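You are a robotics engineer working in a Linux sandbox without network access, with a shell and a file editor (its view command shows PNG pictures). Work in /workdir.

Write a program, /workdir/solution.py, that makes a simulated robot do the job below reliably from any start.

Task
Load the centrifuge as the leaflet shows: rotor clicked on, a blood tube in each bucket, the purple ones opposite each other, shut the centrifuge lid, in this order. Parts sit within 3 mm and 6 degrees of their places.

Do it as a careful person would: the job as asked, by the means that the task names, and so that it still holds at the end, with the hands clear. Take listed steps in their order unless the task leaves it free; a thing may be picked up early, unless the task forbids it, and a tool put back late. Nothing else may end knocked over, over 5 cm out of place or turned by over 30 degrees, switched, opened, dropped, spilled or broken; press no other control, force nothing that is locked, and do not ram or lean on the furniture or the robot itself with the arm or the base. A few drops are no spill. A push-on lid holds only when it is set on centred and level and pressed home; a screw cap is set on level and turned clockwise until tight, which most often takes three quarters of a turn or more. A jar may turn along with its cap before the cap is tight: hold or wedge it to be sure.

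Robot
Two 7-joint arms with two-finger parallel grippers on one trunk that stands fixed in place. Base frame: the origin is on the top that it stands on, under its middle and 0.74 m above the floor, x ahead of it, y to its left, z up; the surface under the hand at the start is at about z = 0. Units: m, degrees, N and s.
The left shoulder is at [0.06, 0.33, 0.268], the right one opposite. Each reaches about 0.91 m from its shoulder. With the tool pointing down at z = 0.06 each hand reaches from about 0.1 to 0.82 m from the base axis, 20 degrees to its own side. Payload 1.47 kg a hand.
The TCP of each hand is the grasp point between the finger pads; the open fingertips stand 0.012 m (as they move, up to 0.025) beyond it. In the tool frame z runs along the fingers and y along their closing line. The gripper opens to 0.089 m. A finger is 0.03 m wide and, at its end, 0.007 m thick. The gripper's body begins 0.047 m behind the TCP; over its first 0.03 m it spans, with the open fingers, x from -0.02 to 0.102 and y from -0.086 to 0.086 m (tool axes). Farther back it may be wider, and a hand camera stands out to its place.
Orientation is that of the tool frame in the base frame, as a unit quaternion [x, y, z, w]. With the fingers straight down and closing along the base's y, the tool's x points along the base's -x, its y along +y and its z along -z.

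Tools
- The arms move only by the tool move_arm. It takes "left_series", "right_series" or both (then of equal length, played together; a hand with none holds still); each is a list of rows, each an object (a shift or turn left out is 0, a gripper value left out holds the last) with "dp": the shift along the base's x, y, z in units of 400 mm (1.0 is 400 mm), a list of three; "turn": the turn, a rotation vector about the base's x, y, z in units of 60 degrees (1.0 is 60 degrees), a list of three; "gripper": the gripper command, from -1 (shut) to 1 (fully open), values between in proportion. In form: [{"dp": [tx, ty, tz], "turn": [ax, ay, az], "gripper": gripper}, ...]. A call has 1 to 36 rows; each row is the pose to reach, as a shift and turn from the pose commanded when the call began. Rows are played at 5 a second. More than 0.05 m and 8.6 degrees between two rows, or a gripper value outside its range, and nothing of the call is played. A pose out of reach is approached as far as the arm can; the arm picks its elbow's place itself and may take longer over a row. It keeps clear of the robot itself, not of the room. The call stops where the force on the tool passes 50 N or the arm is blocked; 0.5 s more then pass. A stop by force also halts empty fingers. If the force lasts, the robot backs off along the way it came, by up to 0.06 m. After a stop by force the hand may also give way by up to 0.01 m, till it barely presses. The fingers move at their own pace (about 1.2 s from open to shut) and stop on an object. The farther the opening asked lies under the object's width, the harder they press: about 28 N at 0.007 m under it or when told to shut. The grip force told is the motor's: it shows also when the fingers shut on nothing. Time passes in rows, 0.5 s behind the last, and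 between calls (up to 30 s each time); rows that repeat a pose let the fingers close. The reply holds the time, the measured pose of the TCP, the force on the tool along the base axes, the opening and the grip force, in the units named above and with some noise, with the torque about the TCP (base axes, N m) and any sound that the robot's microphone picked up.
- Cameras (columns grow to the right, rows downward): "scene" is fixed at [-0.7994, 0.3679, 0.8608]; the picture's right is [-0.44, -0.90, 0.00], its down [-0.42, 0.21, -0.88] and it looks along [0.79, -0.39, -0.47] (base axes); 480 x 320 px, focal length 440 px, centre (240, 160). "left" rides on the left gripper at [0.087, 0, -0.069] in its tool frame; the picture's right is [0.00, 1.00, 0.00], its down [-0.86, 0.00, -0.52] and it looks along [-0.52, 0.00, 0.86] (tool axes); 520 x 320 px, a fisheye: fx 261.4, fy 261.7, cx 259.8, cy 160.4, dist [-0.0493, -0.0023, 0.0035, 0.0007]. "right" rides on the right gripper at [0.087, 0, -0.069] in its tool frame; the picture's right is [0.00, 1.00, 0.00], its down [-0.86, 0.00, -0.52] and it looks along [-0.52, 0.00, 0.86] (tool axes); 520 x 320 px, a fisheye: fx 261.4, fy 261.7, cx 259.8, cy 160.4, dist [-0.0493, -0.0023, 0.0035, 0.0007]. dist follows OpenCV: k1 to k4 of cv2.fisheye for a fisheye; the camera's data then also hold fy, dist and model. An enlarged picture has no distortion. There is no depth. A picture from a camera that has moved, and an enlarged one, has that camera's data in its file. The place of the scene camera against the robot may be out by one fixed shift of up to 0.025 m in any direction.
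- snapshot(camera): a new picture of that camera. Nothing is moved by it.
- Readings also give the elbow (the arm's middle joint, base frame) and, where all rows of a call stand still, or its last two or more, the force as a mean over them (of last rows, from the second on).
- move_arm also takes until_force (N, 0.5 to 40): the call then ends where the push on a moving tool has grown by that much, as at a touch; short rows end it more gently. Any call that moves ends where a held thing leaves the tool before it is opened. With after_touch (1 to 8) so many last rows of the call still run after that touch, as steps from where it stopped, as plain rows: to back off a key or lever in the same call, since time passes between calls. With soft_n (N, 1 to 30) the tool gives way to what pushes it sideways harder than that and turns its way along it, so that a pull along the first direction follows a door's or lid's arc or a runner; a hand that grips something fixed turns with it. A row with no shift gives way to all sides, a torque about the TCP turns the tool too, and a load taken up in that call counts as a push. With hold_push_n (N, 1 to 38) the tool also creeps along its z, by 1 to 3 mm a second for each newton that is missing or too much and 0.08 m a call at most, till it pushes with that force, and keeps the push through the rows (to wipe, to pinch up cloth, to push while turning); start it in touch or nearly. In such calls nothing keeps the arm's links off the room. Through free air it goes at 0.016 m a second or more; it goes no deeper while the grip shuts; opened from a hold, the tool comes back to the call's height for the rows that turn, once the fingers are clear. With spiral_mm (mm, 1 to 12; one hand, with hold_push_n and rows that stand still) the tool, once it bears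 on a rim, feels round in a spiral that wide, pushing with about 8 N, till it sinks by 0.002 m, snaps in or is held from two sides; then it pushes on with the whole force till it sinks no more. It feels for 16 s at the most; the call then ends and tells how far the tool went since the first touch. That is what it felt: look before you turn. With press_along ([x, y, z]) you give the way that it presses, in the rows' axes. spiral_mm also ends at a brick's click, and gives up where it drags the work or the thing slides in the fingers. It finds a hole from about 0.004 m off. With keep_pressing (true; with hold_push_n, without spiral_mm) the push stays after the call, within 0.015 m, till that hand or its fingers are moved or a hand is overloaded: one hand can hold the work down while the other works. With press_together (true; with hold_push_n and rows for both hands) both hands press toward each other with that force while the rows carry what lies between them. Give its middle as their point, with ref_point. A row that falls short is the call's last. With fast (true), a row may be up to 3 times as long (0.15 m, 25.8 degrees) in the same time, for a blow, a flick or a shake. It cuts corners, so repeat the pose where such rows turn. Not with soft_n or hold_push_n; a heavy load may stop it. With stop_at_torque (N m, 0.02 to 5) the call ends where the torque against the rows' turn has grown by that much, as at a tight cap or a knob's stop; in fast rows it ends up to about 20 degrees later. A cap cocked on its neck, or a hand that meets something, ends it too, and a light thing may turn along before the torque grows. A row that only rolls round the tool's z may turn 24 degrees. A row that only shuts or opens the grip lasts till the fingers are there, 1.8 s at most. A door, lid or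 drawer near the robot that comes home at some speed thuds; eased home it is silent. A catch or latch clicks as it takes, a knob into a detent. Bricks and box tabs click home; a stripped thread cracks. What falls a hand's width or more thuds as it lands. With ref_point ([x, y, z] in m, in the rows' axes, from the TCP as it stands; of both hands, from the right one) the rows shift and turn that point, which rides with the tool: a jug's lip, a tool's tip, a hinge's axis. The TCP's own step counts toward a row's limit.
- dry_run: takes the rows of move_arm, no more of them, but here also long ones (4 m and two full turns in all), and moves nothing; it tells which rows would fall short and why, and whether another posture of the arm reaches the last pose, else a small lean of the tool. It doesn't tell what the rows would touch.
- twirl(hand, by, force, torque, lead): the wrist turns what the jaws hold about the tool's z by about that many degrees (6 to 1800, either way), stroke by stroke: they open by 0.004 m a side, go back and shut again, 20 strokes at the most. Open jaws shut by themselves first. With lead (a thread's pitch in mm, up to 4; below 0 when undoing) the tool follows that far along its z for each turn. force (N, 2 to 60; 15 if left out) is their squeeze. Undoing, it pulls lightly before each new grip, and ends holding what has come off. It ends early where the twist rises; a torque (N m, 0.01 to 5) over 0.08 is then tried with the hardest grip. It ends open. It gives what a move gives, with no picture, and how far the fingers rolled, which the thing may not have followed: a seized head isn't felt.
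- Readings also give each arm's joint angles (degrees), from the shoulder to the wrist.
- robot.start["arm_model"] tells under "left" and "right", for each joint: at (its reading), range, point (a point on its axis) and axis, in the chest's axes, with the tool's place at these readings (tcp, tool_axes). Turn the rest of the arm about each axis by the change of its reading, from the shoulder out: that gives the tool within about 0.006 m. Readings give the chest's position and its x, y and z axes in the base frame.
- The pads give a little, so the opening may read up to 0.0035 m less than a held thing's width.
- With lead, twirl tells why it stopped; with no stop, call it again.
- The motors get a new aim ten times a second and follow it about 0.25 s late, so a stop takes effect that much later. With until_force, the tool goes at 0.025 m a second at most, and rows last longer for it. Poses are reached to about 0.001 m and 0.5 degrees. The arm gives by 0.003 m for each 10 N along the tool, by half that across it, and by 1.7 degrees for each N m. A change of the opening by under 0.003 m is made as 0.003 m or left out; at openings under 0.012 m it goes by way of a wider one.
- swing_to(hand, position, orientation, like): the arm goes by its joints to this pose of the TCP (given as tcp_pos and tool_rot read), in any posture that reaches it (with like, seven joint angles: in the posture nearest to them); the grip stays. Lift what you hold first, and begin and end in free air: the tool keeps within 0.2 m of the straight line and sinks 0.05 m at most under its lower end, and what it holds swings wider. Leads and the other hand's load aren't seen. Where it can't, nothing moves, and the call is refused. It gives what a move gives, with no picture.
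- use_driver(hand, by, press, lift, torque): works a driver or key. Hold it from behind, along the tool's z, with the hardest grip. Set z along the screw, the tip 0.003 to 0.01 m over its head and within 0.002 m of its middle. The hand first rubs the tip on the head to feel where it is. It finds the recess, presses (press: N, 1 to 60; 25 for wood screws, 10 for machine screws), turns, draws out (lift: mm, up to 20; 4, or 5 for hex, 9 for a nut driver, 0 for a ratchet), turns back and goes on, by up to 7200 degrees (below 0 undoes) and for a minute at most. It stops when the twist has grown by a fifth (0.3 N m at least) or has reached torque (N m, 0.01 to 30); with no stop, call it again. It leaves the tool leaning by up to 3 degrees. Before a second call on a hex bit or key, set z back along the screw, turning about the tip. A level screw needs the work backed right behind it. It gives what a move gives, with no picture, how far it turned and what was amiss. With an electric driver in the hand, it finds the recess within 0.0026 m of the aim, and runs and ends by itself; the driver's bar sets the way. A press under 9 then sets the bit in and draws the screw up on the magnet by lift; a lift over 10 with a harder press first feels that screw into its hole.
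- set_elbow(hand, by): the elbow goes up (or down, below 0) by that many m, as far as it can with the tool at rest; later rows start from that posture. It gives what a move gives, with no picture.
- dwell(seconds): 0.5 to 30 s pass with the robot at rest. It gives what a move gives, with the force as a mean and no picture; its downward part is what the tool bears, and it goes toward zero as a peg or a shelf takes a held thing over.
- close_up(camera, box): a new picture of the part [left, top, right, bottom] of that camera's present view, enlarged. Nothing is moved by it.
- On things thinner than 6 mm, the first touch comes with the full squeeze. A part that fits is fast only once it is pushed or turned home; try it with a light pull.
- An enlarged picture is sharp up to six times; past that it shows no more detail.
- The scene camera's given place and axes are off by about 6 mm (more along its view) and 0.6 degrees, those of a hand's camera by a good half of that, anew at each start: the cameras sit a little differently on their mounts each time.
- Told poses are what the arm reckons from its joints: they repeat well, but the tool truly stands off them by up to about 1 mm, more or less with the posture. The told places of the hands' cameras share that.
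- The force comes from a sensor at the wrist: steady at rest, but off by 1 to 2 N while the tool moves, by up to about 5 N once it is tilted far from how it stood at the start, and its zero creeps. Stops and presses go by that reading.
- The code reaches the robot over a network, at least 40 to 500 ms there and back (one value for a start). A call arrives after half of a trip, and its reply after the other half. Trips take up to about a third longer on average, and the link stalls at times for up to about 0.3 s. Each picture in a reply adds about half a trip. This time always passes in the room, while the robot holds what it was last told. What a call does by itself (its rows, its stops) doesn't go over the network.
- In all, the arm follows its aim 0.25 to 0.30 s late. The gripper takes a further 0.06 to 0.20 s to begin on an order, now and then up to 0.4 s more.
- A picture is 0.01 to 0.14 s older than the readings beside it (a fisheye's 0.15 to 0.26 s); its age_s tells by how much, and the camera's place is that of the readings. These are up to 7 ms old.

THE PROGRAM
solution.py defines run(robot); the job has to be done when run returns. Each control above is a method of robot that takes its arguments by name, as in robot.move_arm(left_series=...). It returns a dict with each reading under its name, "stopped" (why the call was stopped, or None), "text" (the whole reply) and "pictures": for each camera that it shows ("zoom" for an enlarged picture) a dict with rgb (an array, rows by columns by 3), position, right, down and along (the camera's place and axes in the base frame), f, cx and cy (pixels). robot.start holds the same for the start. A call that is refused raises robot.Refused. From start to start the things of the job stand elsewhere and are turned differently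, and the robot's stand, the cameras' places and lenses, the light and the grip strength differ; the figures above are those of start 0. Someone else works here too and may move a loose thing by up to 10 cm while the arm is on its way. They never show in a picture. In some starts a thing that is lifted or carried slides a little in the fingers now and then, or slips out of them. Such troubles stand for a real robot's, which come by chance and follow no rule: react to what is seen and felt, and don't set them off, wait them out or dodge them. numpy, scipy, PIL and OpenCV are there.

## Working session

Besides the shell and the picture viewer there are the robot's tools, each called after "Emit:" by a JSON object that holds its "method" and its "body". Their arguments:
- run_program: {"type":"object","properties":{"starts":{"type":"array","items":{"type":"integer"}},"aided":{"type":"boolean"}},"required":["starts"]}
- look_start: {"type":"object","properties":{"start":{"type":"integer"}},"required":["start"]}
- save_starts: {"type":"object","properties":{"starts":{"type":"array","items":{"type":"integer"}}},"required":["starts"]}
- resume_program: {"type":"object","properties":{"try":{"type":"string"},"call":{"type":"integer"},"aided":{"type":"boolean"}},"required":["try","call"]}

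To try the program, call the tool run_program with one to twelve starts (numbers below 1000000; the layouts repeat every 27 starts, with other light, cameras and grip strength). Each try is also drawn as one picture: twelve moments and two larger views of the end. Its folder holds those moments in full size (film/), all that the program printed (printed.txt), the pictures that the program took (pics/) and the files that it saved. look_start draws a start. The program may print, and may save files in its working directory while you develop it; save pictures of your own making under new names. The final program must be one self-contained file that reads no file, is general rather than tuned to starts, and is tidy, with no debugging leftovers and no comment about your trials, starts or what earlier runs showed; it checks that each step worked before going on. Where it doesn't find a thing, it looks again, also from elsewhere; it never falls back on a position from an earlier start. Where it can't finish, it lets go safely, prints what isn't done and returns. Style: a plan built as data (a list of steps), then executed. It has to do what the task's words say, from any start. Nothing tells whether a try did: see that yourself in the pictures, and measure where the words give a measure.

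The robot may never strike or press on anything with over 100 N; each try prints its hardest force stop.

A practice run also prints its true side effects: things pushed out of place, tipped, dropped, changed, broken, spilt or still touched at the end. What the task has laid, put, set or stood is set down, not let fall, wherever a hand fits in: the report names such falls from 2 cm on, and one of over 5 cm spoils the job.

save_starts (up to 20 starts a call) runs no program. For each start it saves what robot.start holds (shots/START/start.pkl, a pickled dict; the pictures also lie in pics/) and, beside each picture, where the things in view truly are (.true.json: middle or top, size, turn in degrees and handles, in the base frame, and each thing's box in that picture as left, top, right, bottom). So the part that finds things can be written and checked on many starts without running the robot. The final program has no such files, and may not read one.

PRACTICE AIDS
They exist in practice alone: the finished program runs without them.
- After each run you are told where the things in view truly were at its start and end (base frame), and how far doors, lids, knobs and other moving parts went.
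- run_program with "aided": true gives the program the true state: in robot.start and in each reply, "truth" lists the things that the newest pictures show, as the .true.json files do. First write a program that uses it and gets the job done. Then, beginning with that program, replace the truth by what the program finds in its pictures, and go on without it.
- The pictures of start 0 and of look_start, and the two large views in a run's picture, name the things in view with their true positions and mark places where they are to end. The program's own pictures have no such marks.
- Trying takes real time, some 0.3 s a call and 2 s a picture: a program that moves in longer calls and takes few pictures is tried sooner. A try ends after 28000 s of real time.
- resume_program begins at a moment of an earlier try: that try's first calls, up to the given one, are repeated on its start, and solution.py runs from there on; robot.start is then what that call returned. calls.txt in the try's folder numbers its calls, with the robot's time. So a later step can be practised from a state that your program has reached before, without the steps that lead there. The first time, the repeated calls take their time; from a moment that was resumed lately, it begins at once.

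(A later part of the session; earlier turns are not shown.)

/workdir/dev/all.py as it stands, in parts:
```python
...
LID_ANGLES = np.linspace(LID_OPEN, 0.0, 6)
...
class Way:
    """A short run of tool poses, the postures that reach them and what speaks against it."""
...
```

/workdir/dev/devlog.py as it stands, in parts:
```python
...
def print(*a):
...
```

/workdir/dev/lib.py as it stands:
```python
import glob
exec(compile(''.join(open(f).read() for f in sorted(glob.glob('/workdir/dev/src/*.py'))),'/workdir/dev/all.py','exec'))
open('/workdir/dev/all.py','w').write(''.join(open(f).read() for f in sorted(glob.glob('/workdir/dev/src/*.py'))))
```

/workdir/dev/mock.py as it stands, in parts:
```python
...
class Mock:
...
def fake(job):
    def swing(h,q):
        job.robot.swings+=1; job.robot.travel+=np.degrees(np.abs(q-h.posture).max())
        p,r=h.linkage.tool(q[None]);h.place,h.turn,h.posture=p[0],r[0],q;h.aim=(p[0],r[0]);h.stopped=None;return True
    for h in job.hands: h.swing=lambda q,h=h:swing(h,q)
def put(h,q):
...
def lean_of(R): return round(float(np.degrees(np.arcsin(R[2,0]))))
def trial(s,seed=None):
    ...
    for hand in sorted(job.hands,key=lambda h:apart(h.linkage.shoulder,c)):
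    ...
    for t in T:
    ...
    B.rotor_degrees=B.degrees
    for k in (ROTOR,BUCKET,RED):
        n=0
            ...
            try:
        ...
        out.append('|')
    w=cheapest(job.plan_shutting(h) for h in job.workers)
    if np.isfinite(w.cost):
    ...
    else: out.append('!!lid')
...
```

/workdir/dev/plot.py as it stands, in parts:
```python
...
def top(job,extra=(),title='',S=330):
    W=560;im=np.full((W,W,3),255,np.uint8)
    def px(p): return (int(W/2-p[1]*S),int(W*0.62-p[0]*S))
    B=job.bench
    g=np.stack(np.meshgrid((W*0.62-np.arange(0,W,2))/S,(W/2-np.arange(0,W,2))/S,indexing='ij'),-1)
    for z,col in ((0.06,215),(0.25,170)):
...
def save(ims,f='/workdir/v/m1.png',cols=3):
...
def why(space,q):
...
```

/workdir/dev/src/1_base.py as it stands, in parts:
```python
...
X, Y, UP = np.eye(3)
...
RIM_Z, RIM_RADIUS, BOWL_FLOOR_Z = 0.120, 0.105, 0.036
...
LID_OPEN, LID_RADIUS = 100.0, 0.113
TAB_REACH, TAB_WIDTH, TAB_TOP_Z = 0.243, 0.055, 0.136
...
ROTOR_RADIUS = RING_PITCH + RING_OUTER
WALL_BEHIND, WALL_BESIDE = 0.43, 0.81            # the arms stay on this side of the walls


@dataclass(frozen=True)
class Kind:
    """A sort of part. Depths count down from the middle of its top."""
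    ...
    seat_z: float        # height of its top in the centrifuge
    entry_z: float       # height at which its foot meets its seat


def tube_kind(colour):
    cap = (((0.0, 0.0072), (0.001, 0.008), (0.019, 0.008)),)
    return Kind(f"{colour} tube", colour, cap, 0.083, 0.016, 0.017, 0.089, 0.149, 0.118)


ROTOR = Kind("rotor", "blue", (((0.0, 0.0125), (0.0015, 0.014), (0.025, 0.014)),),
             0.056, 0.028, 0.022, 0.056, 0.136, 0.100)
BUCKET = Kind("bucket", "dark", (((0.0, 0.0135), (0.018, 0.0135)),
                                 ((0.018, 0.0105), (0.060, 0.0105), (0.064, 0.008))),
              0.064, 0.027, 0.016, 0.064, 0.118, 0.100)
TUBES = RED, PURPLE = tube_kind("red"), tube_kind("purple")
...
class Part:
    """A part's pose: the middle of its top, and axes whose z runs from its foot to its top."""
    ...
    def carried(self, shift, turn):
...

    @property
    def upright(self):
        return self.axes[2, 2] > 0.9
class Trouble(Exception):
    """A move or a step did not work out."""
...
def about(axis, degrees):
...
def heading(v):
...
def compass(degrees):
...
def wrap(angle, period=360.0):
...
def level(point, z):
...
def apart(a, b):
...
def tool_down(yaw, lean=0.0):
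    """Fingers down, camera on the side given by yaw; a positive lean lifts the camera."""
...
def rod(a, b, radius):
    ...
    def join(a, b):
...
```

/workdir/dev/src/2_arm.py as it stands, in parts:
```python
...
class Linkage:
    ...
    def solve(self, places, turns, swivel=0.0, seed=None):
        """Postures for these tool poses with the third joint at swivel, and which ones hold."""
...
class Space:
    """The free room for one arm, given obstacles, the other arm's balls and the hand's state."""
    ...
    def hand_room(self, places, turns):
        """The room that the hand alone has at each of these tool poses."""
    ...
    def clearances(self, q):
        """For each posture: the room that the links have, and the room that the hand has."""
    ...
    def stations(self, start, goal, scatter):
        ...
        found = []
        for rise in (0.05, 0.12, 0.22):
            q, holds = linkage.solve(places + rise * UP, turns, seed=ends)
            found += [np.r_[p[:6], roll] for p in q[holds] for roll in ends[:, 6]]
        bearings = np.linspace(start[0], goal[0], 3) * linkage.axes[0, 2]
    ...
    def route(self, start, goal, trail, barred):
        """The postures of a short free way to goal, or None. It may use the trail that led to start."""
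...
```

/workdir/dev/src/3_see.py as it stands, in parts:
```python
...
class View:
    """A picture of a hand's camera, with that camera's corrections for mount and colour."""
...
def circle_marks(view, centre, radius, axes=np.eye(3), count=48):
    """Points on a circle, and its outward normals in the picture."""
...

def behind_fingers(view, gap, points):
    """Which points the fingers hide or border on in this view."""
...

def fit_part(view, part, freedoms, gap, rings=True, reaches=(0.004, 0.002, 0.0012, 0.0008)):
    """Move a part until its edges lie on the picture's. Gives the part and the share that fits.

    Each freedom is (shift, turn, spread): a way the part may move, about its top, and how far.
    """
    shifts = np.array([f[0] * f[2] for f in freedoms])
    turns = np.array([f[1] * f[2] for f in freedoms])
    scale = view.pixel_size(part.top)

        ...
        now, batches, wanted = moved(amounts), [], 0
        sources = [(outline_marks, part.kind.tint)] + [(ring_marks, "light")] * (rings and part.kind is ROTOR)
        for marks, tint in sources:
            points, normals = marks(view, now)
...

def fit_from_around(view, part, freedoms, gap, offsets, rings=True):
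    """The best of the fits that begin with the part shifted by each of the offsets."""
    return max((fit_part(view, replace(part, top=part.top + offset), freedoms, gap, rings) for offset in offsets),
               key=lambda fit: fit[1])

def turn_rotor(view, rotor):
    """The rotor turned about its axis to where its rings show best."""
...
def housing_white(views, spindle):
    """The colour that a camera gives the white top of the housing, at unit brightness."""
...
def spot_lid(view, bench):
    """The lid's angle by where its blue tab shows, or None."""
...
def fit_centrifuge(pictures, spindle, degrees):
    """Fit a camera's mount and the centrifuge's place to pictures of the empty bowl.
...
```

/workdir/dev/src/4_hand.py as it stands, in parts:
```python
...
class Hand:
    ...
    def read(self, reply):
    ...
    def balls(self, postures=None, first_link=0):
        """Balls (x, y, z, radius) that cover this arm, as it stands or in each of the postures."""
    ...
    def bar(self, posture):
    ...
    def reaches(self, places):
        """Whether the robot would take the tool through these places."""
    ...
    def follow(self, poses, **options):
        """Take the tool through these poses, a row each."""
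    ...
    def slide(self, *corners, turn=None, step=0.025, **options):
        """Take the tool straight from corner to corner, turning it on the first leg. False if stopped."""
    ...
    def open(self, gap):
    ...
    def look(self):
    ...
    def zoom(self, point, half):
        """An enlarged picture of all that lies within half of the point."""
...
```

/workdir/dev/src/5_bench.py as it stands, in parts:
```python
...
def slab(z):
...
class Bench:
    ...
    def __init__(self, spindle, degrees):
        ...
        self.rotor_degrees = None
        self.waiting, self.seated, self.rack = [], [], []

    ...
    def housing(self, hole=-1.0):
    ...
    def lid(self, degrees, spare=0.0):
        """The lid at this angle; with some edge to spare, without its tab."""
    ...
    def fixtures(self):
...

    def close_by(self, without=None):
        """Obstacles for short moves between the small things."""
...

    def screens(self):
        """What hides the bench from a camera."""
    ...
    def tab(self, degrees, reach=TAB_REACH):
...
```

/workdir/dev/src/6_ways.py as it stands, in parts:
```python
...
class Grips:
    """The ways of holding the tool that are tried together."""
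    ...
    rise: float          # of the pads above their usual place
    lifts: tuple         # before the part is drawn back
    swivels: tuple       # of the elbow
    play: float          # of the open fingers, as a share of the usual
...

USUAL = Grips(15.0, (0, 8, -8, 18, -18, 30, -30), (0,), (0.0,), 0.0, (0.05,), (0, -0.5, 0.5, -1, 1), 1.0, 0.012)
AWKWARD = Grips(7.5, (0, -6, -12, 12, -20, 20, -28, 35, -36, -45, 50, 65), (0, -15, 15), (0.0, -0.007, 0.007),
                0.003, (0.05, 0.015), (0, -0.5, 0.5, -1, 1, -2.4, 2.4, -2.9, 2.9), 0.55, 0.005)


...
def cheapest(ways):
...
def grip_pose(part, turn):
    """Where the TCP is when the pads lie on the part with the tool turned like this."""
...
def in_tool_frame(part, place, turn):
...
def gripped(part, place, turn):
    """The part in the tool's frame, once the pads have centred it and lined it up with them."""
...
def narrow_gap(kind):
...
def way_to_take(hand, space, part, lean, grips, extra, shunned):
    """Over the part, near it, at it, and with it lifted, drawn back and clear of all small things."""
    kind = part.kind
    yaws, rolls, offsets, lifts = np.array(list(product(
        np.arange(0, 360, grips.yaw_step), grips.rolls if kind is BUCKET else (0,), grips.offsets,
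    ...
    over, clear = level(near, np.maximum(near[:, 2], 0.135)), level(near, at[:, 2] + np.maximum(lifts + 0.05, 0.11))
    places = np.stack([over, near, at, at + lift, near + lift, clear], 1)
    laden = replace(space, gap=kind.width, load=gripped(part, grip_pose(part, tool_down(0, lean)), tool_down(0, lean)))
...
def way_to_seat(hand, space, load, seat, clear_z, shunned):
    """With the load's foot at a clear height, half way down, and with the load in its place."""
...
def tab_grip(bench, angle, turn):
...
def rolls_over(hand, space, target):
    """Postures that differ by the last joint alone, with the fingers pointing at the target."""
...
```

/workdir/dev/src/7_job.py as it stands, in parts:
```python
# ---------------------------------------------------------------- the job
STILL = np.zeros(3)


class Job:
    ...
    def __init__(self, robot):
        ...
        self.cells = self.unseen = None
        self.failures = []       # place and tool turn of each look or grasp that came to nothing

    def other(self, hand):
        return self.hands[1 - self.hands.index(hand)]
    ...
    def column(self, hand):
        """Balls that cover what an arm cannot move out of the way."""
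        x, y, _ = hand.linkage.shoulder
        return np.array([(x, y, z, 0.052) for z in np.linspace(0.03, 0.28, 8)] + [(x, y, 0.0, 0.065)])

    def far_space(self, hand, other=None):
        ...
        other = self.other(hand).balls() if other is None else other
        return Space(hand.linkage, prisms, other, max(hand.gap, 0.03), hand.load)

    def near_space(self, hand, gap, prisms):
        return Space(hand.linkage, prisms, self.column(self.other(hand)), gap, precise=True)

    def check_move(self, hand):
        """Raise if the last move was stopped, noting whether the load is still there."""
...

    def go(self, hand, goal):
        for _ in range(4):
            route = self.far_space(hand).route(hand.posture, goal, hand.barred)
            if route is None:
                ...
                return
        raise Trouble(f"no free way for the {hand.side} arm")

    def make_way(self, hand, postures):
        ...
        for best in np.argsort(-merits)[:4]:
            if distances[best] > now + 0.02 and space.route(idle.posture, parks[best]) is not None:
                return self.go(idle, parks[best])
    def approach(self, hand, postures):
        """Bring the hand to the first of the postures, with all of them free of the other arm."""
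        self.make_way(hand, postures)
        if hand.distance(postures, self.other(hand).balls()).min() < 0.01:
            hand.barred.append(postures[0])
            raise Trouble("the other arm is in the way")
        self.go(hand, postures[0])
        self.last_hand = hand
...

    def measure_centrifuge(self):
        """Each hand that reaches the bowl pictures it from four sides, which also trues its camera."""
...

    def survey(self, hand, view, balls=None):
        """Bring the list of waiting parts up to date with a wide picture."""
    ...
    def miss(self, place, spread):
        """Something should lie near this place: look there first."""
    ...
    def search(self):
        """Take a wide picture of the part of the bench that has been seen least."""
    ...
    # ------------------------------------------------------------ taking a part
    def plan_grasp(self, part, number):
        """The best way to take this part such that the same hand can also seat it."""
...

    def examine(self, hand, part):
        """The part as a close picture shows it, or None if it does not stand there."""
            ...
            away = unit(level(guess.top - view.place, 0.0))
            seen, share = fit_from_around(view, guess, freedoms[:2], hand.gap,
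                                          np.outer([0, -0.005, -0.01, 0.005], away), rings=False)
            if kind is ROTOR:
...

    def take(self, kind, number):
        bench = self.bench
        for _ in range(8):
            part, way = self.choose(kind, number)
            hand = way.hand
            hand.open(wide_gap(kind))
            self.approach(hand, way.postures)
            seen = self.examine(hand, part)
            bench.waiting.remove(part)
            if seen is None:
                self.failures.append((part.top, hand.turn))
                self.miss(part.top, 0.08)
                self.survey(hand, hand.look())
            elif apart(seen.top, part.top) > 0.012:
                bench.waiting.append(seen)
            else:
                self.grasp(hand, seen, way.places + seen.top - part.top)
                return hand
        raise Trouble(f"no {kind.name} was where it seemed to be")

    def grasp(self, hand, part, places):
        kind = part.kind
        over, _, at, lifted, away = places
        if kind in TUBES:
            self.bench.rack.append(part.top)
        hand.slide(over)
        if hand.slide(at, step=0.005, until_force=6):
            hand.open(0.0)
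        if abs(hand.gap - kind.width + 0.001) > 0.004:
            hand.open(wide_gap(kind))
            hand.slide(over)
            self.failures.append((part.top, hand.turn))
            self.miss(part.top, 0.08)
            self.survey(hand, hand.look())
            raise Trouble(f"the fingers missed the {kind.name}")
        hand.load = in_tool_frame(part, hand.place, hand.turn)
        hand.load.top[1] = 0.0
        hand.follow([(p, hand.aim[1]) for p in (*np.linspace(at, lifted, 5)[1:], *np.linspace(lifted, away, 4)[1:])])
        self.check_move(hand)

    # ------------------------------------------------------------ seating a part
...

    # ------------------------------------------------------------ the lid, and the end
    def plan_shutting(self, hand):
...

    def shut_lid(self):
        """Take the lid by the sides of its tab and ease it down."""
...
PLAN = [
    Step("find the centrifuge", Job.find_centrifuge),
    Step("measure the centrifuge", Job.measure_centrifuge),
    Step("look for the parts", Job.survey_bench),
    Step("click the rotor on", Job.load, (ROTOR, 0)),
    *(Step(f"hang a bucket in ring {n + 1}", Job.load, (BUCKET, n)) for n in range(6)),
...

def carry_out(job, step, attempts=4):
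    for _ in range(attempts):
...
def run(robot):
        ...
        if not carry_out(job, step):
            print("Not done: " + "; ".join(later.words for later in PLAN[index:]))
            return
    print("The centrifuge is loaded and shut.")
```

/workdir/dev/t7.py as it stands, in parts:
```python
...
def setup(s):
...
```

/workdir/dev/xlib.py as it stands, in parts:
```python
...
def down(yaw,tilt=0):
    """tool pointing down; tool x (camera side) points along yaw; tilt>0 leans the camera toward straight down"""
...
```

```bash
cd /workdir/dev; python3 - <<'E'
p='src/7_job.py';s=open(p).read()
s=s.replace('''STILL = np.zeros(3)
''','''STILL = np.zeros(3)
FEELS = np.array([(0, 0), (4, 0), (-4, 0), (0, 4), (0, -4), (8, 0), (-8, 0)]) / 1000     # along the pads, across
''')
s=s.replace('''        self.failures = []       # place and tool turn of each look or grasp that came to nothing
''','''        self.failures = []       # place and tool turn of each look or grasp that came to nothing
        self.doubted = None      # the seat that may or may not be filled
''')
s=s.replace('''        x, y, _ = hand.linkage.shoulder
        return np.array([(x, y, z, 0.052) for z in np.linspace(0.03, 0.28, 8)] + [(x, y, 0.0, 0.065)])
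''','''        return hand.balls()[:(hand.linkage.balls[:, 0] <= 1).sum()]
''')
s=s.replace("return Space(hand.linkage, prisms, other, max(hand.gap, 0.03), hand.load)","return Space(hand.linkage, np.array(prisms), other, max(hand.gap, 0.03), hand.load)")
s=s.replace("return Space(hand.linkage, prisms, self.column(self.other(hand)), gap, precise=True)","return Space(hand.linkage, np.array(prisms), self.column(self.other(hand)), gap, precise=True)")
a=s.index('    def check_move(self');b=s.index('    def go(self')
s=s[:a]+'''    def shunned(self, place):
        """The sides from which something has failed at this place."""
        return [turn[:, 0] for where, turn in self.failures if apart(where, place) < 0.02]

    def check_load(self, hand):
        """Raise if the fingers have lost what they held."""
        where = hand.held
        hand.open(0.0)
        if hand.gap < where.kind.width - 0.005:
            hand.load = None
            self.miss(where.top, 0.2)
            raise Trouble(f"the {where.kind.name} slipped out of the fingers")

    def check_move(self, hand):
        """Raise if the last move was stopped."""
        reason = hand.stopped
        if reason and hand.load:
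            self.check_load(hand)
        if reason:
            raise Trouble(reason)

'''+s[b:]
s=s.replace("route(hand.posture, goal, hand.barred)","route(hand.posture, goal, hand.trail, hand.barred)")
s=s.replace("space.route(idle.posture, parks[best]) is not None","space.route(idle.posture, parks[best], idle.trail, ()) is not None")
s=s.replace('''            hand.barred.append(postures[0])
            raise Trouble("the other arm is in the way")
''','''            hand.bar(postures[0])
            raise Trouble("the other arm is in the way")
''').replace("balls()).min() < 0.01:","balls()).min() < 0.004:")
a=s.index('    def measure_centrifuge(self');b=s.index('    def survey(self')
s=s[:a]+'''    def measure_with(self, hand):
        """Picture the bowl from four sides, which also trues this hand's camera."""
        bench = self.bench
        bowl = bench.spindle + RIM_Z * UP
        postures = rolls_over(hand, self.far_space(hand, self.column(self.other(hand))), bowl)
        if postures is None:
            raise Trouble("the bowl is out of reach")
        self.approach(hand, postures)
        pictures = []
        for posture in postures:
            if not pictures or hand.swing(posture):
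                self.check_move(hand)
                pictures.append(hand.zoom(bowl, 0.15).picture)
        fix, spindle, degrees, share = fit_centrifuge(pictures, bench.spindle, bench.degrees)
        if share < 0.4:
            raise Trouble("the bowl does not look as it should")
        hand.fix, hand.spindle = fix, spindle
        hand.white = housing_white([View(p, fix) for p in pictures], spindle)
        if len(self.workers) == 1:
            bench.spindle, bench.degrees = spindle, degrees

    def measure_centrifuge(self):
        for hand in 2 * sorted(self.hands, key=lambda h: apart(h.linkage.shoulder, self.bench.spindle)):
            try:
                if hand.spindle is None:
                    self.measure_with(hand)
            except Trouble as trouble:
                print(f"measuring with the {hand.side} hand: {trouble}")
        if not self.workers:
            raise Trouble("no hand reaches the centrifuge")

'''+s[b:]
a=s.index('    def plan_grasp(self');b=s.index('    def examine(self')
s=s[:a]+'''    def room_to_take(self, hand, part, grips):
        floor = part.kind.rest_z - part.kind.grip_depth - 0.012 if grips is USUAL else 0.0
        return self.near_space(hand, grips.gap(part.kind), self.bench.close_by(part, min(floor, LOW_THINGS_Z)))

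    def plan_grasp(self, part, number, grips):
        """The best way to take this part such that the same hand can seat it, or at least move it."""
        best = Way()
        for lean, hand in product(grips.leans, self.workers):
            extra = abs(lean) / 16 + 0.8 * (hand is not self.last_hand)
            if extra >= best.cost:
                continue
            space = self.room_to_take(hand, part, grips)
            way = way_to_take(hand, space, part, lean, grips, extra, self.shunned(part.top))
            if way.cost < best.cost:
                load = gripped(part, way.places[2], way.turns[2])
                onward = self.plan_seating(hand, load, number)
                way.cost += onward.cost if onward or grips is USUAL else 10 + self.plan_parking(hand, load).cost
                best = cheapest([best, way])
        return best

    def plan_placing(self, hand, load, place, clear_z):
        space = self.near_space(hand, narrow_gap(load.kind), self.bench.close_by())
        return way_to_seat(hand, space, load, place, clear_z, self.shunned(place.top))

    def plan_seating(self, hand, load, number):
        return self.plan_placing(hand, load, self.bench.seat(load.kind, number, hand.spindle), 0.162)

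    def plan_parking(self, hand, load):
        return cheapest(self.plan_placing(hand, load, spot, 0.115) for spot in self.bench.free_spots(load.kind))

    def choose(self, kind, number):
        """The way to a waiting part of this kind, easy ones first. Looks around if there is none."""
        def trust(part):
            return min(part.score, 0.7) - 0.1 * len(self.shunned(part.top))

        for looks in range(12):
            parts = [p for p in self.bench.waiting if p.kind is kind and trust(p) >= (0.55 if looks < 3 else 0)]
            parts.sort(key=lambda p: 0.2 * apart(p.top, self.last_hand.linkage.shoulder) - trust(p))
            for grips, part in product((USUAL, AWKWARD), parts):
                way = self.plan_grasp(part, number, grips) if grips is USUAL or part.score > 0.55 else Way()
                if way:
                    return way
            self.search()
        raise Trouble(f"no {kind.name} found within reach")

'''+s[b:]
a=s.index('    def take(self');b=s.index('    # ------------------------------------------------------------ the lid')
s=s[:a]+'''    def take(self, kind, number):
        """Go to a part, see that it and the room around it are as planned, and pick it up."""
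        bench = self.bench
        for _ in range(8):
            way = self.choose(kind, number)
            hand, part = way.hand, replace(way.goal)
            hand.open(way.grips.gap(kind))
            self.approach(hand, way.postures)
            self.survey(hand, hand.look())
            seen = self.examine(hand, part)
            bench.forget(part)
            if seen is None:
                self.failures.append((part.top, hand.turn))
                self.miss(part.top, 0.08)
                continue
            places = way.places + seen.top - part.top
            room = self.room_to_take(hand, seen, way.grips).hand_room(places, way.turns).min()
            if apart(seen.top, part.top) < 0.012 and room > 0.6 * way.grips.least_room:
                if hand.reaches(places):
                    self.grasp(hand, seen, places, way.grips)
                    return hand
                hand.bar(way.postures[2])
            bench.waiting.append(seen)
        raise Trouble(f"no {kind.name} could be taken where it seemed to be")

    def grasp(self, hand, part, places, grips):
        kind = part.kind
        over, near, at, *retreat = places
        hand.slide(over)
        if hand.slide(near, at, step=0.005, until_force=6):
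            hand.open(0.0)
        if abs(hand.gap - kind.width + 0.001) > 0.004:
            hand.open(grips.gap(kind))
            hand.slide(near, over)
            self.failures.append((part.top, hand.turn))
            self.miss(part.top, 0.08)
            self.survey(hand, hand.look())
            raise Trouble(f"the fingers missed the {kind.name}")
        hand.load = gripped(part, hand.place, hand.turn)
        if grips is USUAL:
            self.bench.vacated.append(part)
        hand.slide(*retreat)
        self.check_move(hand)

    # ------------------------------------------------------------ putting a part in its place
    def examine_load(self, hand):
        """See how the part lies in the fingers now."""
        kind = hand.load.kind
        view = hand.zoom(hand.held.at(0.03), 0.07 if kind is ROTOR else 0.05)
        x, y, z = view.tool_turn.T
        held = hand.load.carried(view.tool_place, view.tool_turn)
        freedoms = [(y, STILL, 0.0003), (held.axes[:, 2], STILL, 0.005)]
        seen, share = fit_part(view, held, freedoms, hand.gap)
        if share > 0.5:
            hand.load = in_tool_frame(seen, view.tool_place, view.tool_turn)

    def lower(self, hand, way):
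        """Lower the held part into its place until it bears, feeling around if it meets an edge."""
        kind, place = hand.load.kind, way.goal
        axes = way.turns[0] @ hand.load.axes
        self.examine_load(hand)
        turn = axes @ hand.load.axes.T
        at, across = place.top - turn @ hand.load.top, turn[:, 1]
        hand.slide(level(at, way.places[0, 2]), turn=turn)
        self.check_move(hand)
        for feel in FEELS:
            if feel.any():
                free_z = max(hand.place[2] + 0.005, at[2] + kind.plunge + 0.004)
                hand.slide(level(hand.place, free_z), level(at + feel @ [np.cross(across, UP), across], free_z))
            for force in (4, 7, 10):
                hand.slide(level(hand.aim[0], at[2] - 0.005), step=0.004, until_force=force)
                if hand.place[2] < at[2] + 0.005:
                    break
            self.check_load(hand)
            if hand.place[2] < at[2] + 0.012:
                return
        hand.slide(level(hand.place, way.places[0, 2]))
        self.failures.append((place.top, hand.turn))
        raise Trouble(f"the {kind.name} did not go into its place")

    def let_go(self, hand, height):
        hand.open(narrow_gap(hand.load.kind))
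        hand.load = None
        hand.slide(level(hand.place, height))

    def set_down(self, hand):
        """Put the held part on a spot that has become free, to be taken anew."""
        way = self.plan_parking(hand, hand.load)
        if not way:
            raise Trouble(f"there is no place to set the {hand.load.kind.name} down")
        self.approach(hand, way.postures)
        self.lower(hand, way)
        self.let_go(hand, way.places[0, 2])
        self.bench.waiting.append(way.goal)

    def click_on(self, hand):
        """Press the rotor down until it snaps on, then try it with a light pull."""
        for force in (30, 38):
            hand.slide(hand.place - 0.028 * UP, step=0.001, until_force=force)
            snapped = hand.clicked
            hand.slide(hand.place)
            pressed = hand.place
            hand.slide(pressed + 0.008 * UP, step=0.001, until_force=5)
            fast = hand.place[2] < pressed[2] + 0.004
            hand.slide(pressed)
            if snapped or fast:
                return
        hand.slide(hand.place + 0.08 * UP)
        raise Trouble("the rotor did not snap on")

    def check_seat(self, hand, seat):
        """Look whether the part sits in its seat, and note it if it does."""
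        kind = seat.kind
        view = hand.zoom(seat.at(0.02), 0.075 if kind is ROTOR else 0.04)
        freedoms = [(X, STILL, 0.0015), (Y, STILL, 0.0015)] + [(UP, STILL, 0.003)] * (kind is not BUCKET)
        if kind is ROTOR:
            seat, freedoms = turn_rotor(view, seat), freedoms + [(STILL, UP, 10)]
        seen, share = fit_part(view, seat, freedoms, hand.gap, [(mouth_marks, "dark")] * (kind is BUCKET))
        if share < 0.45 or np.linalg.norm(seen.top - seat.top) > 0.004:
            self.failures.append((seat.top, hand.turn))
            return False
        if kind is ROTOR:
            self.bench.rotor_degrees = self.bench.degrees + wrap(heading(seen.axes[:, 0]) - self.bench.degrees, 60)
        self.bench.seated.append(seat)
        self.doubted = None
        return True

    def look_again(self, kind, number):
        """With empty hands, look at a seat from another side."""
        for hand in self.hands:
            if hand.load:
                self.set_down(hand)
        load = Part(kind, 0.01 * UP, tool_down(0))
        way = cheapest(self.plan_seating(hand, load, number) for hand in self.workers)
        if not way:
            return False
        way.hand.open(0.05)
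        self.approach(way.hand, way.postures[:1])
        return self.check_seat(way.hand, way.goal)

    def fetch(self, kind, number):
        """Get a part into a hand that can seat it, setting it down in between if need be."""
        for _ in range(3):
            hand = next((h for h in self.hands if h.load), None) or self.take(kind, number)
            way = self.plan_seating(hand, hand.load, number)
            if way:
                self.approach(hand, way.postures)
                return hand, way
            self.set_down(hand)
        raise Trouble(f"the {kind.name} cannot be brought to its seat")

    def load(self, kind, number):
        if self.doubted and self.look_again(kind, number):
            return
        self.doubted = None
        hand, way = self.fetch(kind, number)
        self.doubted = way.goal
        self.lower(hand, way)
        if kind is ROTOR:
            self.click_on(hand)
        self.let_go(hand, 0.215)
        if not self.check_seat(hand, way.goal):
            raise Trouble(f"the {kind.name} is not seen in its seat")

'''+s[b:]
a=s.index('    def shut_lid(self');b=s.index('@dataclass(frozen=True)\nclass Step')
s=s[:a]+'''    def lid_angle(self, hand, expected):
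        """The lid's angle as a close picture shows it; a wide one if it is not as expected."""
        angle = spot_lid(hand.zoom(self.bench.tab(expected), 0.06), self.bench)
        return spot_lid(hand.look(), self.bench) if angle is None else angle

    def ease_lid(self, hand, way, opening):
        """Take the lid by the sides of its tab and bring it down. True if the latch was heard."""
        bench = self.bench
        leans = Slerp(LID_ANGLES[::-1], Rotation.from_matrix(way.turns[-2:0:-1]))
        angles = opening - (opening - 4) * np.sin(np.linspace(0, np.pi / 2, 31)) ** 2
        poses = [(tab_grip(bench, a, r), r) for a, r in zip(angles, leans(angles).as_matrix())]
        (at, turn), heard = poses[0], False
        hand.slide(at - 0.06 * turn[:, 2], turn=turn)
        if hand.slide(at, step=0.005, until_force=6):
            hand.open(TAB_WIDTH - 0.003)
            hand.follow(poses[1:])
            heard = hand.clicked
        if not hand.stopped and not heard:
            hand.slide(way.places[-2] - 0.004 * UP, turn=way.turns[-2], step=0.001, until_force=12)
            heard = hand.clicked
        hand.open(0.075)
        hand.slide(hand.place - 0.09 * hand.turn[:, 2])
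        return heard

    def press_lid(self, hand, way):
        """Press on the tab of the lowered lid with shut fingers. True if the latch was heard."""
        hand.open(0.0)
        hand.slide(way.places[-1], turn=way.turns[-1])
        hand.slide(way.places[-2] - 0.01 * UP, step=0.004, until_force=25)
        heard = hand.clicked
        hand.slide(way.places[-1])
        return heard

    def shut_lid(self):
        bench = self.bench
        way = cheapest(self.plan_shutting(hand) for hand in self.workers)
        if not way:
            raise Trouble("the lid is out of reach")
        hand = way.hand
        bench.spindle = hand.spindle
        hand.open(0.075)
        self.approach(hand, way.postures)
        angle, latched = self.lid_angle(hand, bench.lid_angle), False
        if angle is None or angle > 20:
            latched = self.ease_lid(hand, way, min(angle or LID_OPEN, LID_OPEN))
            angle = self.lid_angle(hand, 0.0)
        if not latched and (angle is None or angle <= 20):
            latched = self.press_lid(hand, way)
            angle = self.lid_angle(hand, 0.0)
        if not (latched if angle is None else angle < (8 if latched else 3)):
            raise Trouble("the lid is not shut")
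        bench.lid_angle = 0.0

    def stand_clear(self):
        """Set down what is still held and raise both hands."""
        for hand in self.hands:
            if hand.load:
                self.set_down(hand)
            if hand.place[2] < 0.28:
                hand.slide(level(hand.place, 0.3), step=0.005, until_force=10)


'''+s[b:]
s=s.replace("attempts=4","attempts=6")
s=s.replace('''            print("Not done: " + "; ".join(later.words for later in PLAN[index:]))
''','''            carry_out(job, PLAN[-1])
            print("Not done: " + "; ".join(later.words for later in PLAN[index:-1] or [step]))
''')
open(p,'w').write(s)

p='src/1_base.py';s=open(p).read()
s=s.replace("    entry_z: float       # height at which its foot meets its seat","    plunge: float        # how far it sinks from where its foot meets its seat")
s=s.replace("0.089, 0.149, 0.118)","0.089, 0.149, 0.052)").replace("0.056, 0.136, 0.100)","0.056, 0.136, 0.020)").replace("0.064, 0.118, 0.100)","0.064, 0.118, 0.046)")
s=s.replace("WALL_BEHIND, WALL_BESIDE","MOUTH_RADIUS = 0.009                             # of a bucket\nLOW_THINGS_Z = 0.036                             # the hands keep above an empty rack\nWALL_BEHIND, WALL_BESIDE")
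open(p,'w').write(s)

p='src/5_bench.py';s=open(p).read()
s=s.replace("self.waiting, self.seated, self.rack = [], [], []","self.waiting, self.seated, self.vacated = [], [], []")
a=s.index('    def close_by(self');b=s.index('    def screens(self')
s=s[:a]+'''    def close_by(self, without=None, floor=0.0):
        """Obstacles for short moves between the small things."""
        parts = [p for p in self.waiting + self.seated if without is None or not p.same_as(without)]
        rods = [rod(p.at(p.kind.length), p.top, p.kind.width / 2) for p in parts]
        rods += [rod(level(p.top, 0.0), level(p.top, 0.046), 0.034) for p in self.vacated if p.kind in TUBES]
        return self.fixtures() + self.housing(RIM_RADIUS) + self.lid(self.lid_angle) + [slab(floor)] + rods

    def forget(self, part):
        self.waiting = [p for p in self.waiting if not p.same_as(part)]

    def free_spots(self, kind):
        """Places that parts were taken from and where one of this kind can stand."""
        former = {ROTOR: (ROTOR,), BUCKET: (ROTOR, BUCKET)}.get(kind, TUBES)
        return [Part(kind, level(spot.top, kind.rest_z), np.eye(3), 1.0, 0.003) for spot in self.vacated
                if spot.kind in former and all(apart(p.top, spot.top) > 2 * kind.width for p in self.waiting)]

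'''+s[b:]
open(p,'w').write(s)
p='src/1_base.py';s=open(p).read()
s=s.replace('''    @property
    def upright(self):''','''    def same_as(self, other):
        return self.kind is other.kind and apart(self.top, other.top) < 0.024

    @property
    def upright(self):''')
open(p,'w').write(s)

p='src/3_see.py';s=open(p).read()
s=s.replace('''def behind_fingers(''','''def mouth_marks(view, bucket):
    return circle_marks(view, bucket.top, MOUTH_RADIUS, bucket.axes)


def behind_fingers(''')
s=s.replace("def fit_part(view, part, freedoms, gap, rings=True, reaches=(0.004, 0.002, 0.0012, 0.0008)):","def fit_part(view, part, freedoms, gap, edges=(), reaches=(0.004, 0.002, 0.0012, 0.0008)):")
s=s.replace('''and how far.
    """
    shifts''','''and how far.
    The edges are pairs of a function that marks them and a tint; all outer ones if none are given.
    """
    edges = edges or [(outline_marks, part.kind.tint)] + [(ring_marks, "light")] * (part.kind is ROTOR)
    shifts''')
s=s.replace('''        sources = [(outline_marks, part.kind.tint)] + [(ring_marks, "light")] * (rings and part.kind is ROTOR)
        for marks, tint in sources:''','''        for marks, tint in edges:''')
s=s.replace('''def fit_from_around(view, part, freedoms, gap, offsets, rings=True):
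    """The best of the fits that begin with the part shifted by each of the offsets."""
    return max((fit_part(view, replace(part, top=part.top + offset), freedoms, gap, rings) for offset in offsets),
''','''def fit_from_around(view, part, freedoms, gap, offsets):
    """The best of the outline's fits that begin with the part shifted by each of the offsets."""
    edges = [(outline_marks, part.kind.tint)]
    return max((fit_part(view, replace(part, top=part.top + offset), freedoms, gap, edges) for offset in offsets),
''')
open(p,'w').write(s)
p='src/7_job.py';s=open(p).read()
s=s.replace('''            seen, share = fit_from_around(view, guess, freedoms[:2], hand.gap,
                                          np.outer([0, -0.005, -0.01, 0.005], away), rings=False)''','''            offsets = np.outer([0, -0.005, -0.01, 0.005], away)
            seen, share = fit_from_around(view, guess, freedoms[:2], hand.gap, offsets)''')
open(p,'w').write(s)

s=open('mock.py').read()
a=s.index("    for k in (ROTOR,BUCKET,RED):");b=s.index("    w=cheapest(job.plan_shutting")
s=s[:a]+'''    def nosearch(): raise Trouble('unreachable '+str([p.top[:2].round(3) for p in B.waiting if p.kind is k]))
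    job.search=nosearch
    for k in (ROTOR,BUCKET,RED):
        n=0
        for _ in range(10):
            if not [p for p in B.waiting if p.kind is k]: break
            try:
                w=job.choose(k,n);part=w.goal
                h=w.hand;h.gap=w.grips.gap(k);job.approach(h,w.postures);B.waiting.remove(part);h.gap=k.width
                if w.grips is USUAL: B.vacated.append(part)
                h.load=gripped(part,w.places[2],w.turns[2]);put(h,w.postures[-1])
                L=lean_of(w.turns[0]);out.append(f"{h.side[0].upper()}{w.cost:.1f}"+(f'/{L}' if L else ''))
                if w.grips is not USUAL: out.append(f"<yaw {heading(w.turns[0][:,0]):.0f} roll {np.degrees(np.arcsin(w.turns[0][2,1])):.0f} off {(w.places[2]-grip_pose(part,w.turns[2]))[:2].round(3)} lift {w.places[3,2]-w.places[2,2]:.3f} q {np.degrees(w.postures[2]).round()} room {job.room_to_take(h,part,w.grips).clearances(w.postures).min(0).round(3)}>")
                v=job.plan_seating(h,h.load,n)
                if v: B.seated.append(v.goal);n+=1
                else: v=job.plan_parking(h,h.load);B.waiting.append(v.goal);out.append('park')
                job.approach(h,v.postures);h.load=None;put(h,v.postures[0])
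            except Trouble as e:
                out.append(f'!!{e}')
                for h in job.hands: h.load=None
                if 'unreach' in str(e): break
        out.append('|')
'''+s[b:]
s=s.replace("h.stopped=None;return True","h.stopped=None;h.trail=np.vstack([h.trail[-7:],q]);return True")
open('mock.py','w').write(s)
E
(OMP_NUM_THREADS=1 python3 mock.py 1 4 0 > /tmp/m1.txt 2>&1 &  OMP_NUM_THREADS=1 python3 mock.py 16 21 10 > /tmp/m2.txt 2>&1; wait); cat /tmp/m1.txt /tmp/m2.txt
```

```text
1 L0 R12 L3.4/18 | L3.8/-18 L4.0/-18 R4.1/-8 R0.7 R5.6/-20 <yaw -68 roll 0 off [ 0.003 -0.006] lift 0.050 q [ 86.  21.   0. 124.  27.  19. 129.] room [0.057 0.015]> !!no free way for the left arm !!no free way for the left arm !!no free way for the left arm !!no free way for the left arm !!no free way for the left arm | R2.4/18 R2.1/18 R0.8/8 R0.9 R1.0 R1.9/18 | lid l 3.1 -40 0 swings 72 3021 cpu 57
4 R12 L12 R2.3 | L7.0/-18 R2.5 R5.5/-18 R2.1 L2.8 L9.0/-6 <yaw 0 roll 0 off [0.007 0.   ] lift 0.050 q [78. 42.  0. 82.  7. 58. 74.] room [0.04  0.014]> | R2.1 R0.5 R0.6 R0.2 R0.3 R0.3 | lid r 0.6 0 0 swings 80 4160 cpu 24
0 R12 L12 R1.8 | L3.6 R2.9 R3.2/-8 R1.2 R2.6/8 R2.8/-8 | R1.0 R0.8 R0.4 R0.2 R0.2 R0.2 | lid r 0.7 0 0 swings 73 3105 cpu 13
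16 R12 L12 R1.8 | L3.7 R2.7 R2.9/8 R1.9 L3.2/-8 L7.5/-12 <yaw -8 roll 0 off [ 0.007 -0.001] lift 0.050 q [77. 45.  0. 76. 13. 63. 63.] room [0.04  0.009]> | L1.0 L1.6/-8 L1.0/-8 L0.3 L0.4 L0.3 | lid r 0.7 0 0 swings 70 3499 cpu 19
21 L12 R12 R1.3/8 | L3.3/-8 L2.2 L1.7 L0.7 L5.4/-18 R11.2/-12 <yaw -38 roll -15 off [ 0.006 -0.004] lift 0.050 q [ 83.  25.   0. 118.   8.  18. 115.] room [0.048 0.009]> | L2.0 L0.7 L0.2 L0.2 L0.4 L0.4 | lid l 2.6 0 -15 swings 80 3512 cpu 29
10 R12 L0 R1.4 | R2.2/-8 R1.9 R2.0 R3.2 R0.8 R3.8/-8 | R1.0 R0.3 R0.3 R0.2 R0.2 R0.2 | lid r 0.7 -20 0 swings 69 2544 cpu 11
```

```bash
cd /workdir/dev; cat > t17.py <<'E'
from t7 import *
import plot
job,B=setup(1);B.seated.append(B.seat(ROTOR,0,B.spindle))
part=min(B.waiting,key=lambda p:apart(p.top,(0.17,0.408)))
B.vacated=[p for p in B.waiting if p.kind is not RED and p is not part];B.waiting=[p for p in B.waiting if p is part or p.kind is RED]
w=job.plan_grasp(part,5,AWKWARD);h=w.hand
print(w.cost,lean_of(w.turns[0]),heading(w.turns[0][:,0]),w.places.round(3),np.degrees(w.postures).round(),np.degrees(h.posture).round())
sp=job.far_space(h,job.column(job.other(h)))
for q in w.postures: print(plot.why(sp,q))
print(job.plan_seating(h,gripped(part,w.places[2],w.turns[2]),5).cost)
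plot.save([plot.top(job,[h.balls(w.postures[0])],S=600),plot.top(job,[h.balls(w.postures[2])],S=600)],cols=2)
E
sed -i 's/int(W\/2-p\[1\]\*S),int(W\*0.62-p\[0\]\*S)/int(W\/2-(p[1]-C[1])*S),int(W*0.62-(p[0]-C[0])*S)/; s/def top(job,extra=(),title=.., *S=330)/def top(job,extra=(),title="",S=330,C=(0,0))/; s/(W\*0.62-np.arange(0,W,2))\/S,(W\/2-np.arange(0,W,2))\/S/C[0]+(W*0.62-np.arange(0,W,2))\/S,C[1]+(W\/2-np.arange(0,W,2))\/S/' plot.py; sed -i 's/S=600/S=600,C=(0.1,0.35)/g' t17.py; OMP_NUM_THREADS=1 python3 t17.py
```

```text
12.440786042416818 -36 97.5 [[0.165 0.446 0.135]
 [0.165 0.446 0.112]
 [0.169 0.417 0.072]
 [0.169 0.417 0.087]
 [0.165 0.446 0.127]
 [0.165 0.446 0.182]] [[-43. -33. -29. 162.   4.  79.  32.]
 [-43. -28. -29. 163.   5.  73.  29.]
 [-41. -26. -29. 171.   7.  64.  28.]
 [-42. -30. -29. 170.   6.  68.  31.]
 [-43. -31. -29. 162.   5.  77.  31.]
 [-41. -39. -29. 157.   4.  88.  37.]] [  57.  -31.   -9.   74.   -7.  136. -136.]
clear [0.017 0.006] worst 0.006 prism 11 link 7 at [0.214 0.451 0.146]
clear [0.017 0.005] worst 0.005 prism 13 link 7 at [0.211 0.457 0.1  ]
clear [ 0.011 -0.035] worst -0.035 prism 13 link 7 at [0.121 0.416 0.06 ]
clear [ 0.016 -0.02 ] worst -0.020 prism 13 link 7 at [0.121 0.416 0.075]
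clear [0.017 0.009] worst 0.009 prism 11 link 7 at [0.214 0.451 0.138]
clear [ 0.019 -0.005] worst -0.005 prism 11 link 7 at [0.214 0.44  0.182]
2.0271265899701154
```

View /workdir/v/m1.png

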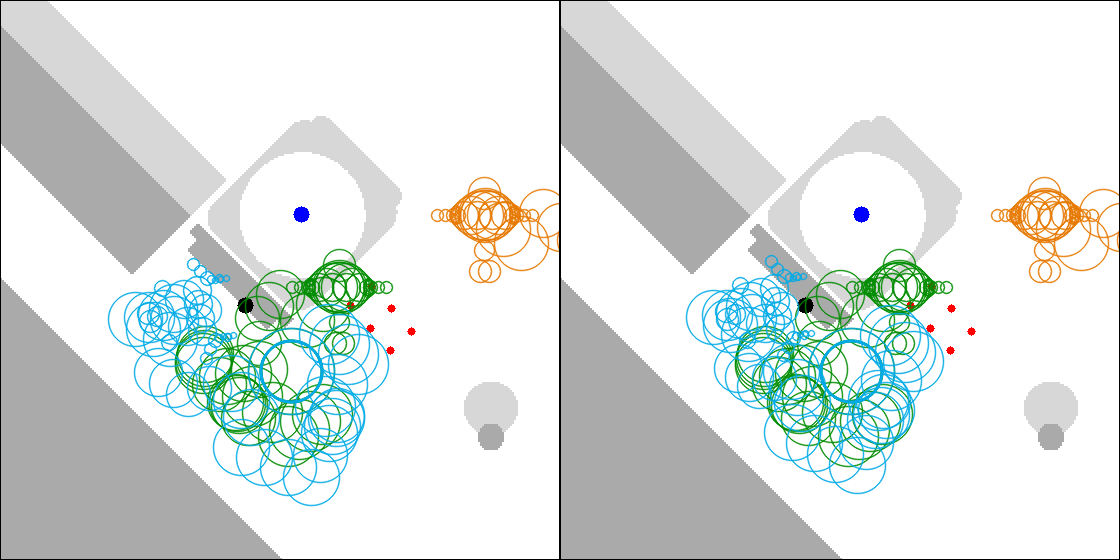

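```bash
cd /workdir/dev; python3 - <<'E'
p='src/6_ways.py';s=open(p).read()
s=s.replace("    lifts: tuple         # before the part is drawn back\n","    retreats: tuple      # how far the part is lifted, and then drawn back along the tool\n")
s=s.replace('''USUAL = Grips(15.0, (0, 8, -8, 18, -18, 30, -30), (0,), (0.0,), 0.0, (0.05,), (0, -0.5, 0.5, -1, 1), 1.0, 0.012)
AWKWARD = Grips(7.5, (0, -6, -12, 12, -20, 20, -28, 35, -36, -45, 50, 65), (0, -15, 15), (0.0, -0.007, 0.007),
                0.003, (0.05, 0.015), (0, -0.5, 0.5, -1, 1, -2.4, 2.4, -2.9, 2.9), 0.55, 0.005)
''','''USUAL = Grips(yaw_step=15.0, leans=(0, 8, -8, 18, -18, 30, -30), rolls=(0,), offsets=(0.0,), rise=0.0,
              retreats=((0.05, 0.05),), swivels=(0, -0.5, 0.5, -1, 1), play=1.0, least_room=0.012)
AWKWARD = Grips(yaw_step=7.5, leans=(0, -6, -12, 12, -20, 20, -28, 35, -36, -45, 50, 65), rolls=(0, -15, 15),
                offsets=(0.0, -0.007, 0.007), rise=0.003, retreats=((0.05, 0.05), (0.015, 0.11)),
                swivels=(0, -0.5, 0.5, -1, 1, -2.4, 2.4, -2.9, 2.9), play=0.55, least_room=0.005)
''')
a=s.index("    yaws, rolls, offsets, lifts = np.array");b=s.index("    places = np.stack([over, near")
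s=s[:a]+'''    tries = product(np.arange(0, 360, grips.yaw_step), grips.rolls if kind is BUCKET else (0,), grips.offsets,
                    ((0.09, 0.05),) if kind in TUBES else grips.retreats)
    yaws, rolls, offsets, lifts, backs = np.array([np.hstack(row) for row in tries]).T
    turns = np.array([tool_down(yaw, lean) @ about(X, roll) for yaw, roll in zip(yaws, rolls)])
    at = grip_pose(part, turns) + offsets[:, None] * compass(yaws) + grips.rise * UP
    near, lift = at - backs[:, None] * turns[:, :, 2], np.outer(lifts, UP)
    over = level(near, np.maximum(near[:, 2], 0.135))
    clear = level(near, np.maximum(near[:, 2] + lifts, at[:, 2] + 0.11))
'''+s[b:]
open(p,'w').write(s)
p='src/2_arm.py';s=open(p).read()
s=s.replace('''        for rise in (0.05, 0.12, 0.22):
            q, holds = linkage.solve(places + rise * UP, turns, seed=ends)
''','''        for rise, way_out in product((0.05, 0.12, 0.22), (UP, -turns[:, :, 2])):
            q, holds = linkage.solve(places + rise * way_out, turns, seed=ends)
''')
open(p,'w').write(s)
p='src/7_job.py';s=open(p).read()
s=s.replace('''        raise Trouble(f"no free way for the {hand.side} arm")''','''        hand.bar(goal)
        raise Trouble(f"no free way for the {hand.side} arm")''')
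open(p,'w').write(s)
E
(OMP_NUM_THREADS=1 python3 mock.py 1 > /tmp/m1.txt 2>&1 &  sed -i 's/^sp=job.far_space/h.gap=0.041;sp=job.far_space/' t17.py; OMP_NUM_THREADS=1 python3 t17.py > /tmp/m2.txt 2>&1; wait); cat /tmp/m1.txt /tmp/m2.txt
```

```text
1 L0 R12 L3.4/18 | L3.8/-18 L4.0/-18 R4.1/-8 R0.7 R5.6/-20 <yaw -68 roll 0 off [ 0.003 -0.006] lift 0.050 q [ 86.  21.   0. 124.  27.  19. 129.] room [0.057 0.015]> !!no free way for the left arm !!no free way for the left arm L13.9/-36 <yaw 128 roll 0 off [-0.004  0.006] lift 0.050 q [  62.   43. -138.  176.   47.   82.   10.] room [0.012 0.037]> !!no free way for the left arm | R4.4/18 R1.7/18 R1.3/8 R0.5 R0.9 R1.4/8 | lid l 3.1 -40 0 swings 80 3553 cpu 44
12.568321253606737 -45 105.00000000000001 [[0.158 0.453 0.135]
 [0.158 0.453 0.105]
 [0.167 0.419 0.07 ]
 [0.167 0.419 0.12 ]
 [0.158 0.453 0.155]
 [0.158 0.453 0.18 ]] [[  58.   26. -138.  156.   28.   91.    4.]
 [  60.   19. -138.  158.   27.   83.    6.]
 [  66.   17. -138.  165.   32.   75.    6.]
 [  63.   31. -138.  162.   33.   91.    3.]
 [  57.   30. -138.  154.   28.   97.    3.]
 [  55.   34. -138.  152.   28.  103.    2.]] [  57.  -31.   -9.   74.   -7.  136. -136.]
clear [0.02  0.017] worst 0.017 prism 13 link 7 at [0.12  0.569 0.126]
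clear [ 0.02  -0.013] worst -0.013 prism 13 link 7 at [0.12  0.569 0.096]
clear [ 0.026 -0.048] worst -0.048 prism 13 link 7 at [0.129 0.535 0.061]
clear [0.042 0.002] worst 0.002 prism 13 link 7 at [0.129 0.535 0.111]
clear [0.02 0.02] worst 0.020 prism 5 link 6 at [0.113 0.621 0.33 ]
clear [0.02  0.016] worst 0.016 prism 11 link 7 at [0.186 0.44  0.176]
2.1071496317141225
```

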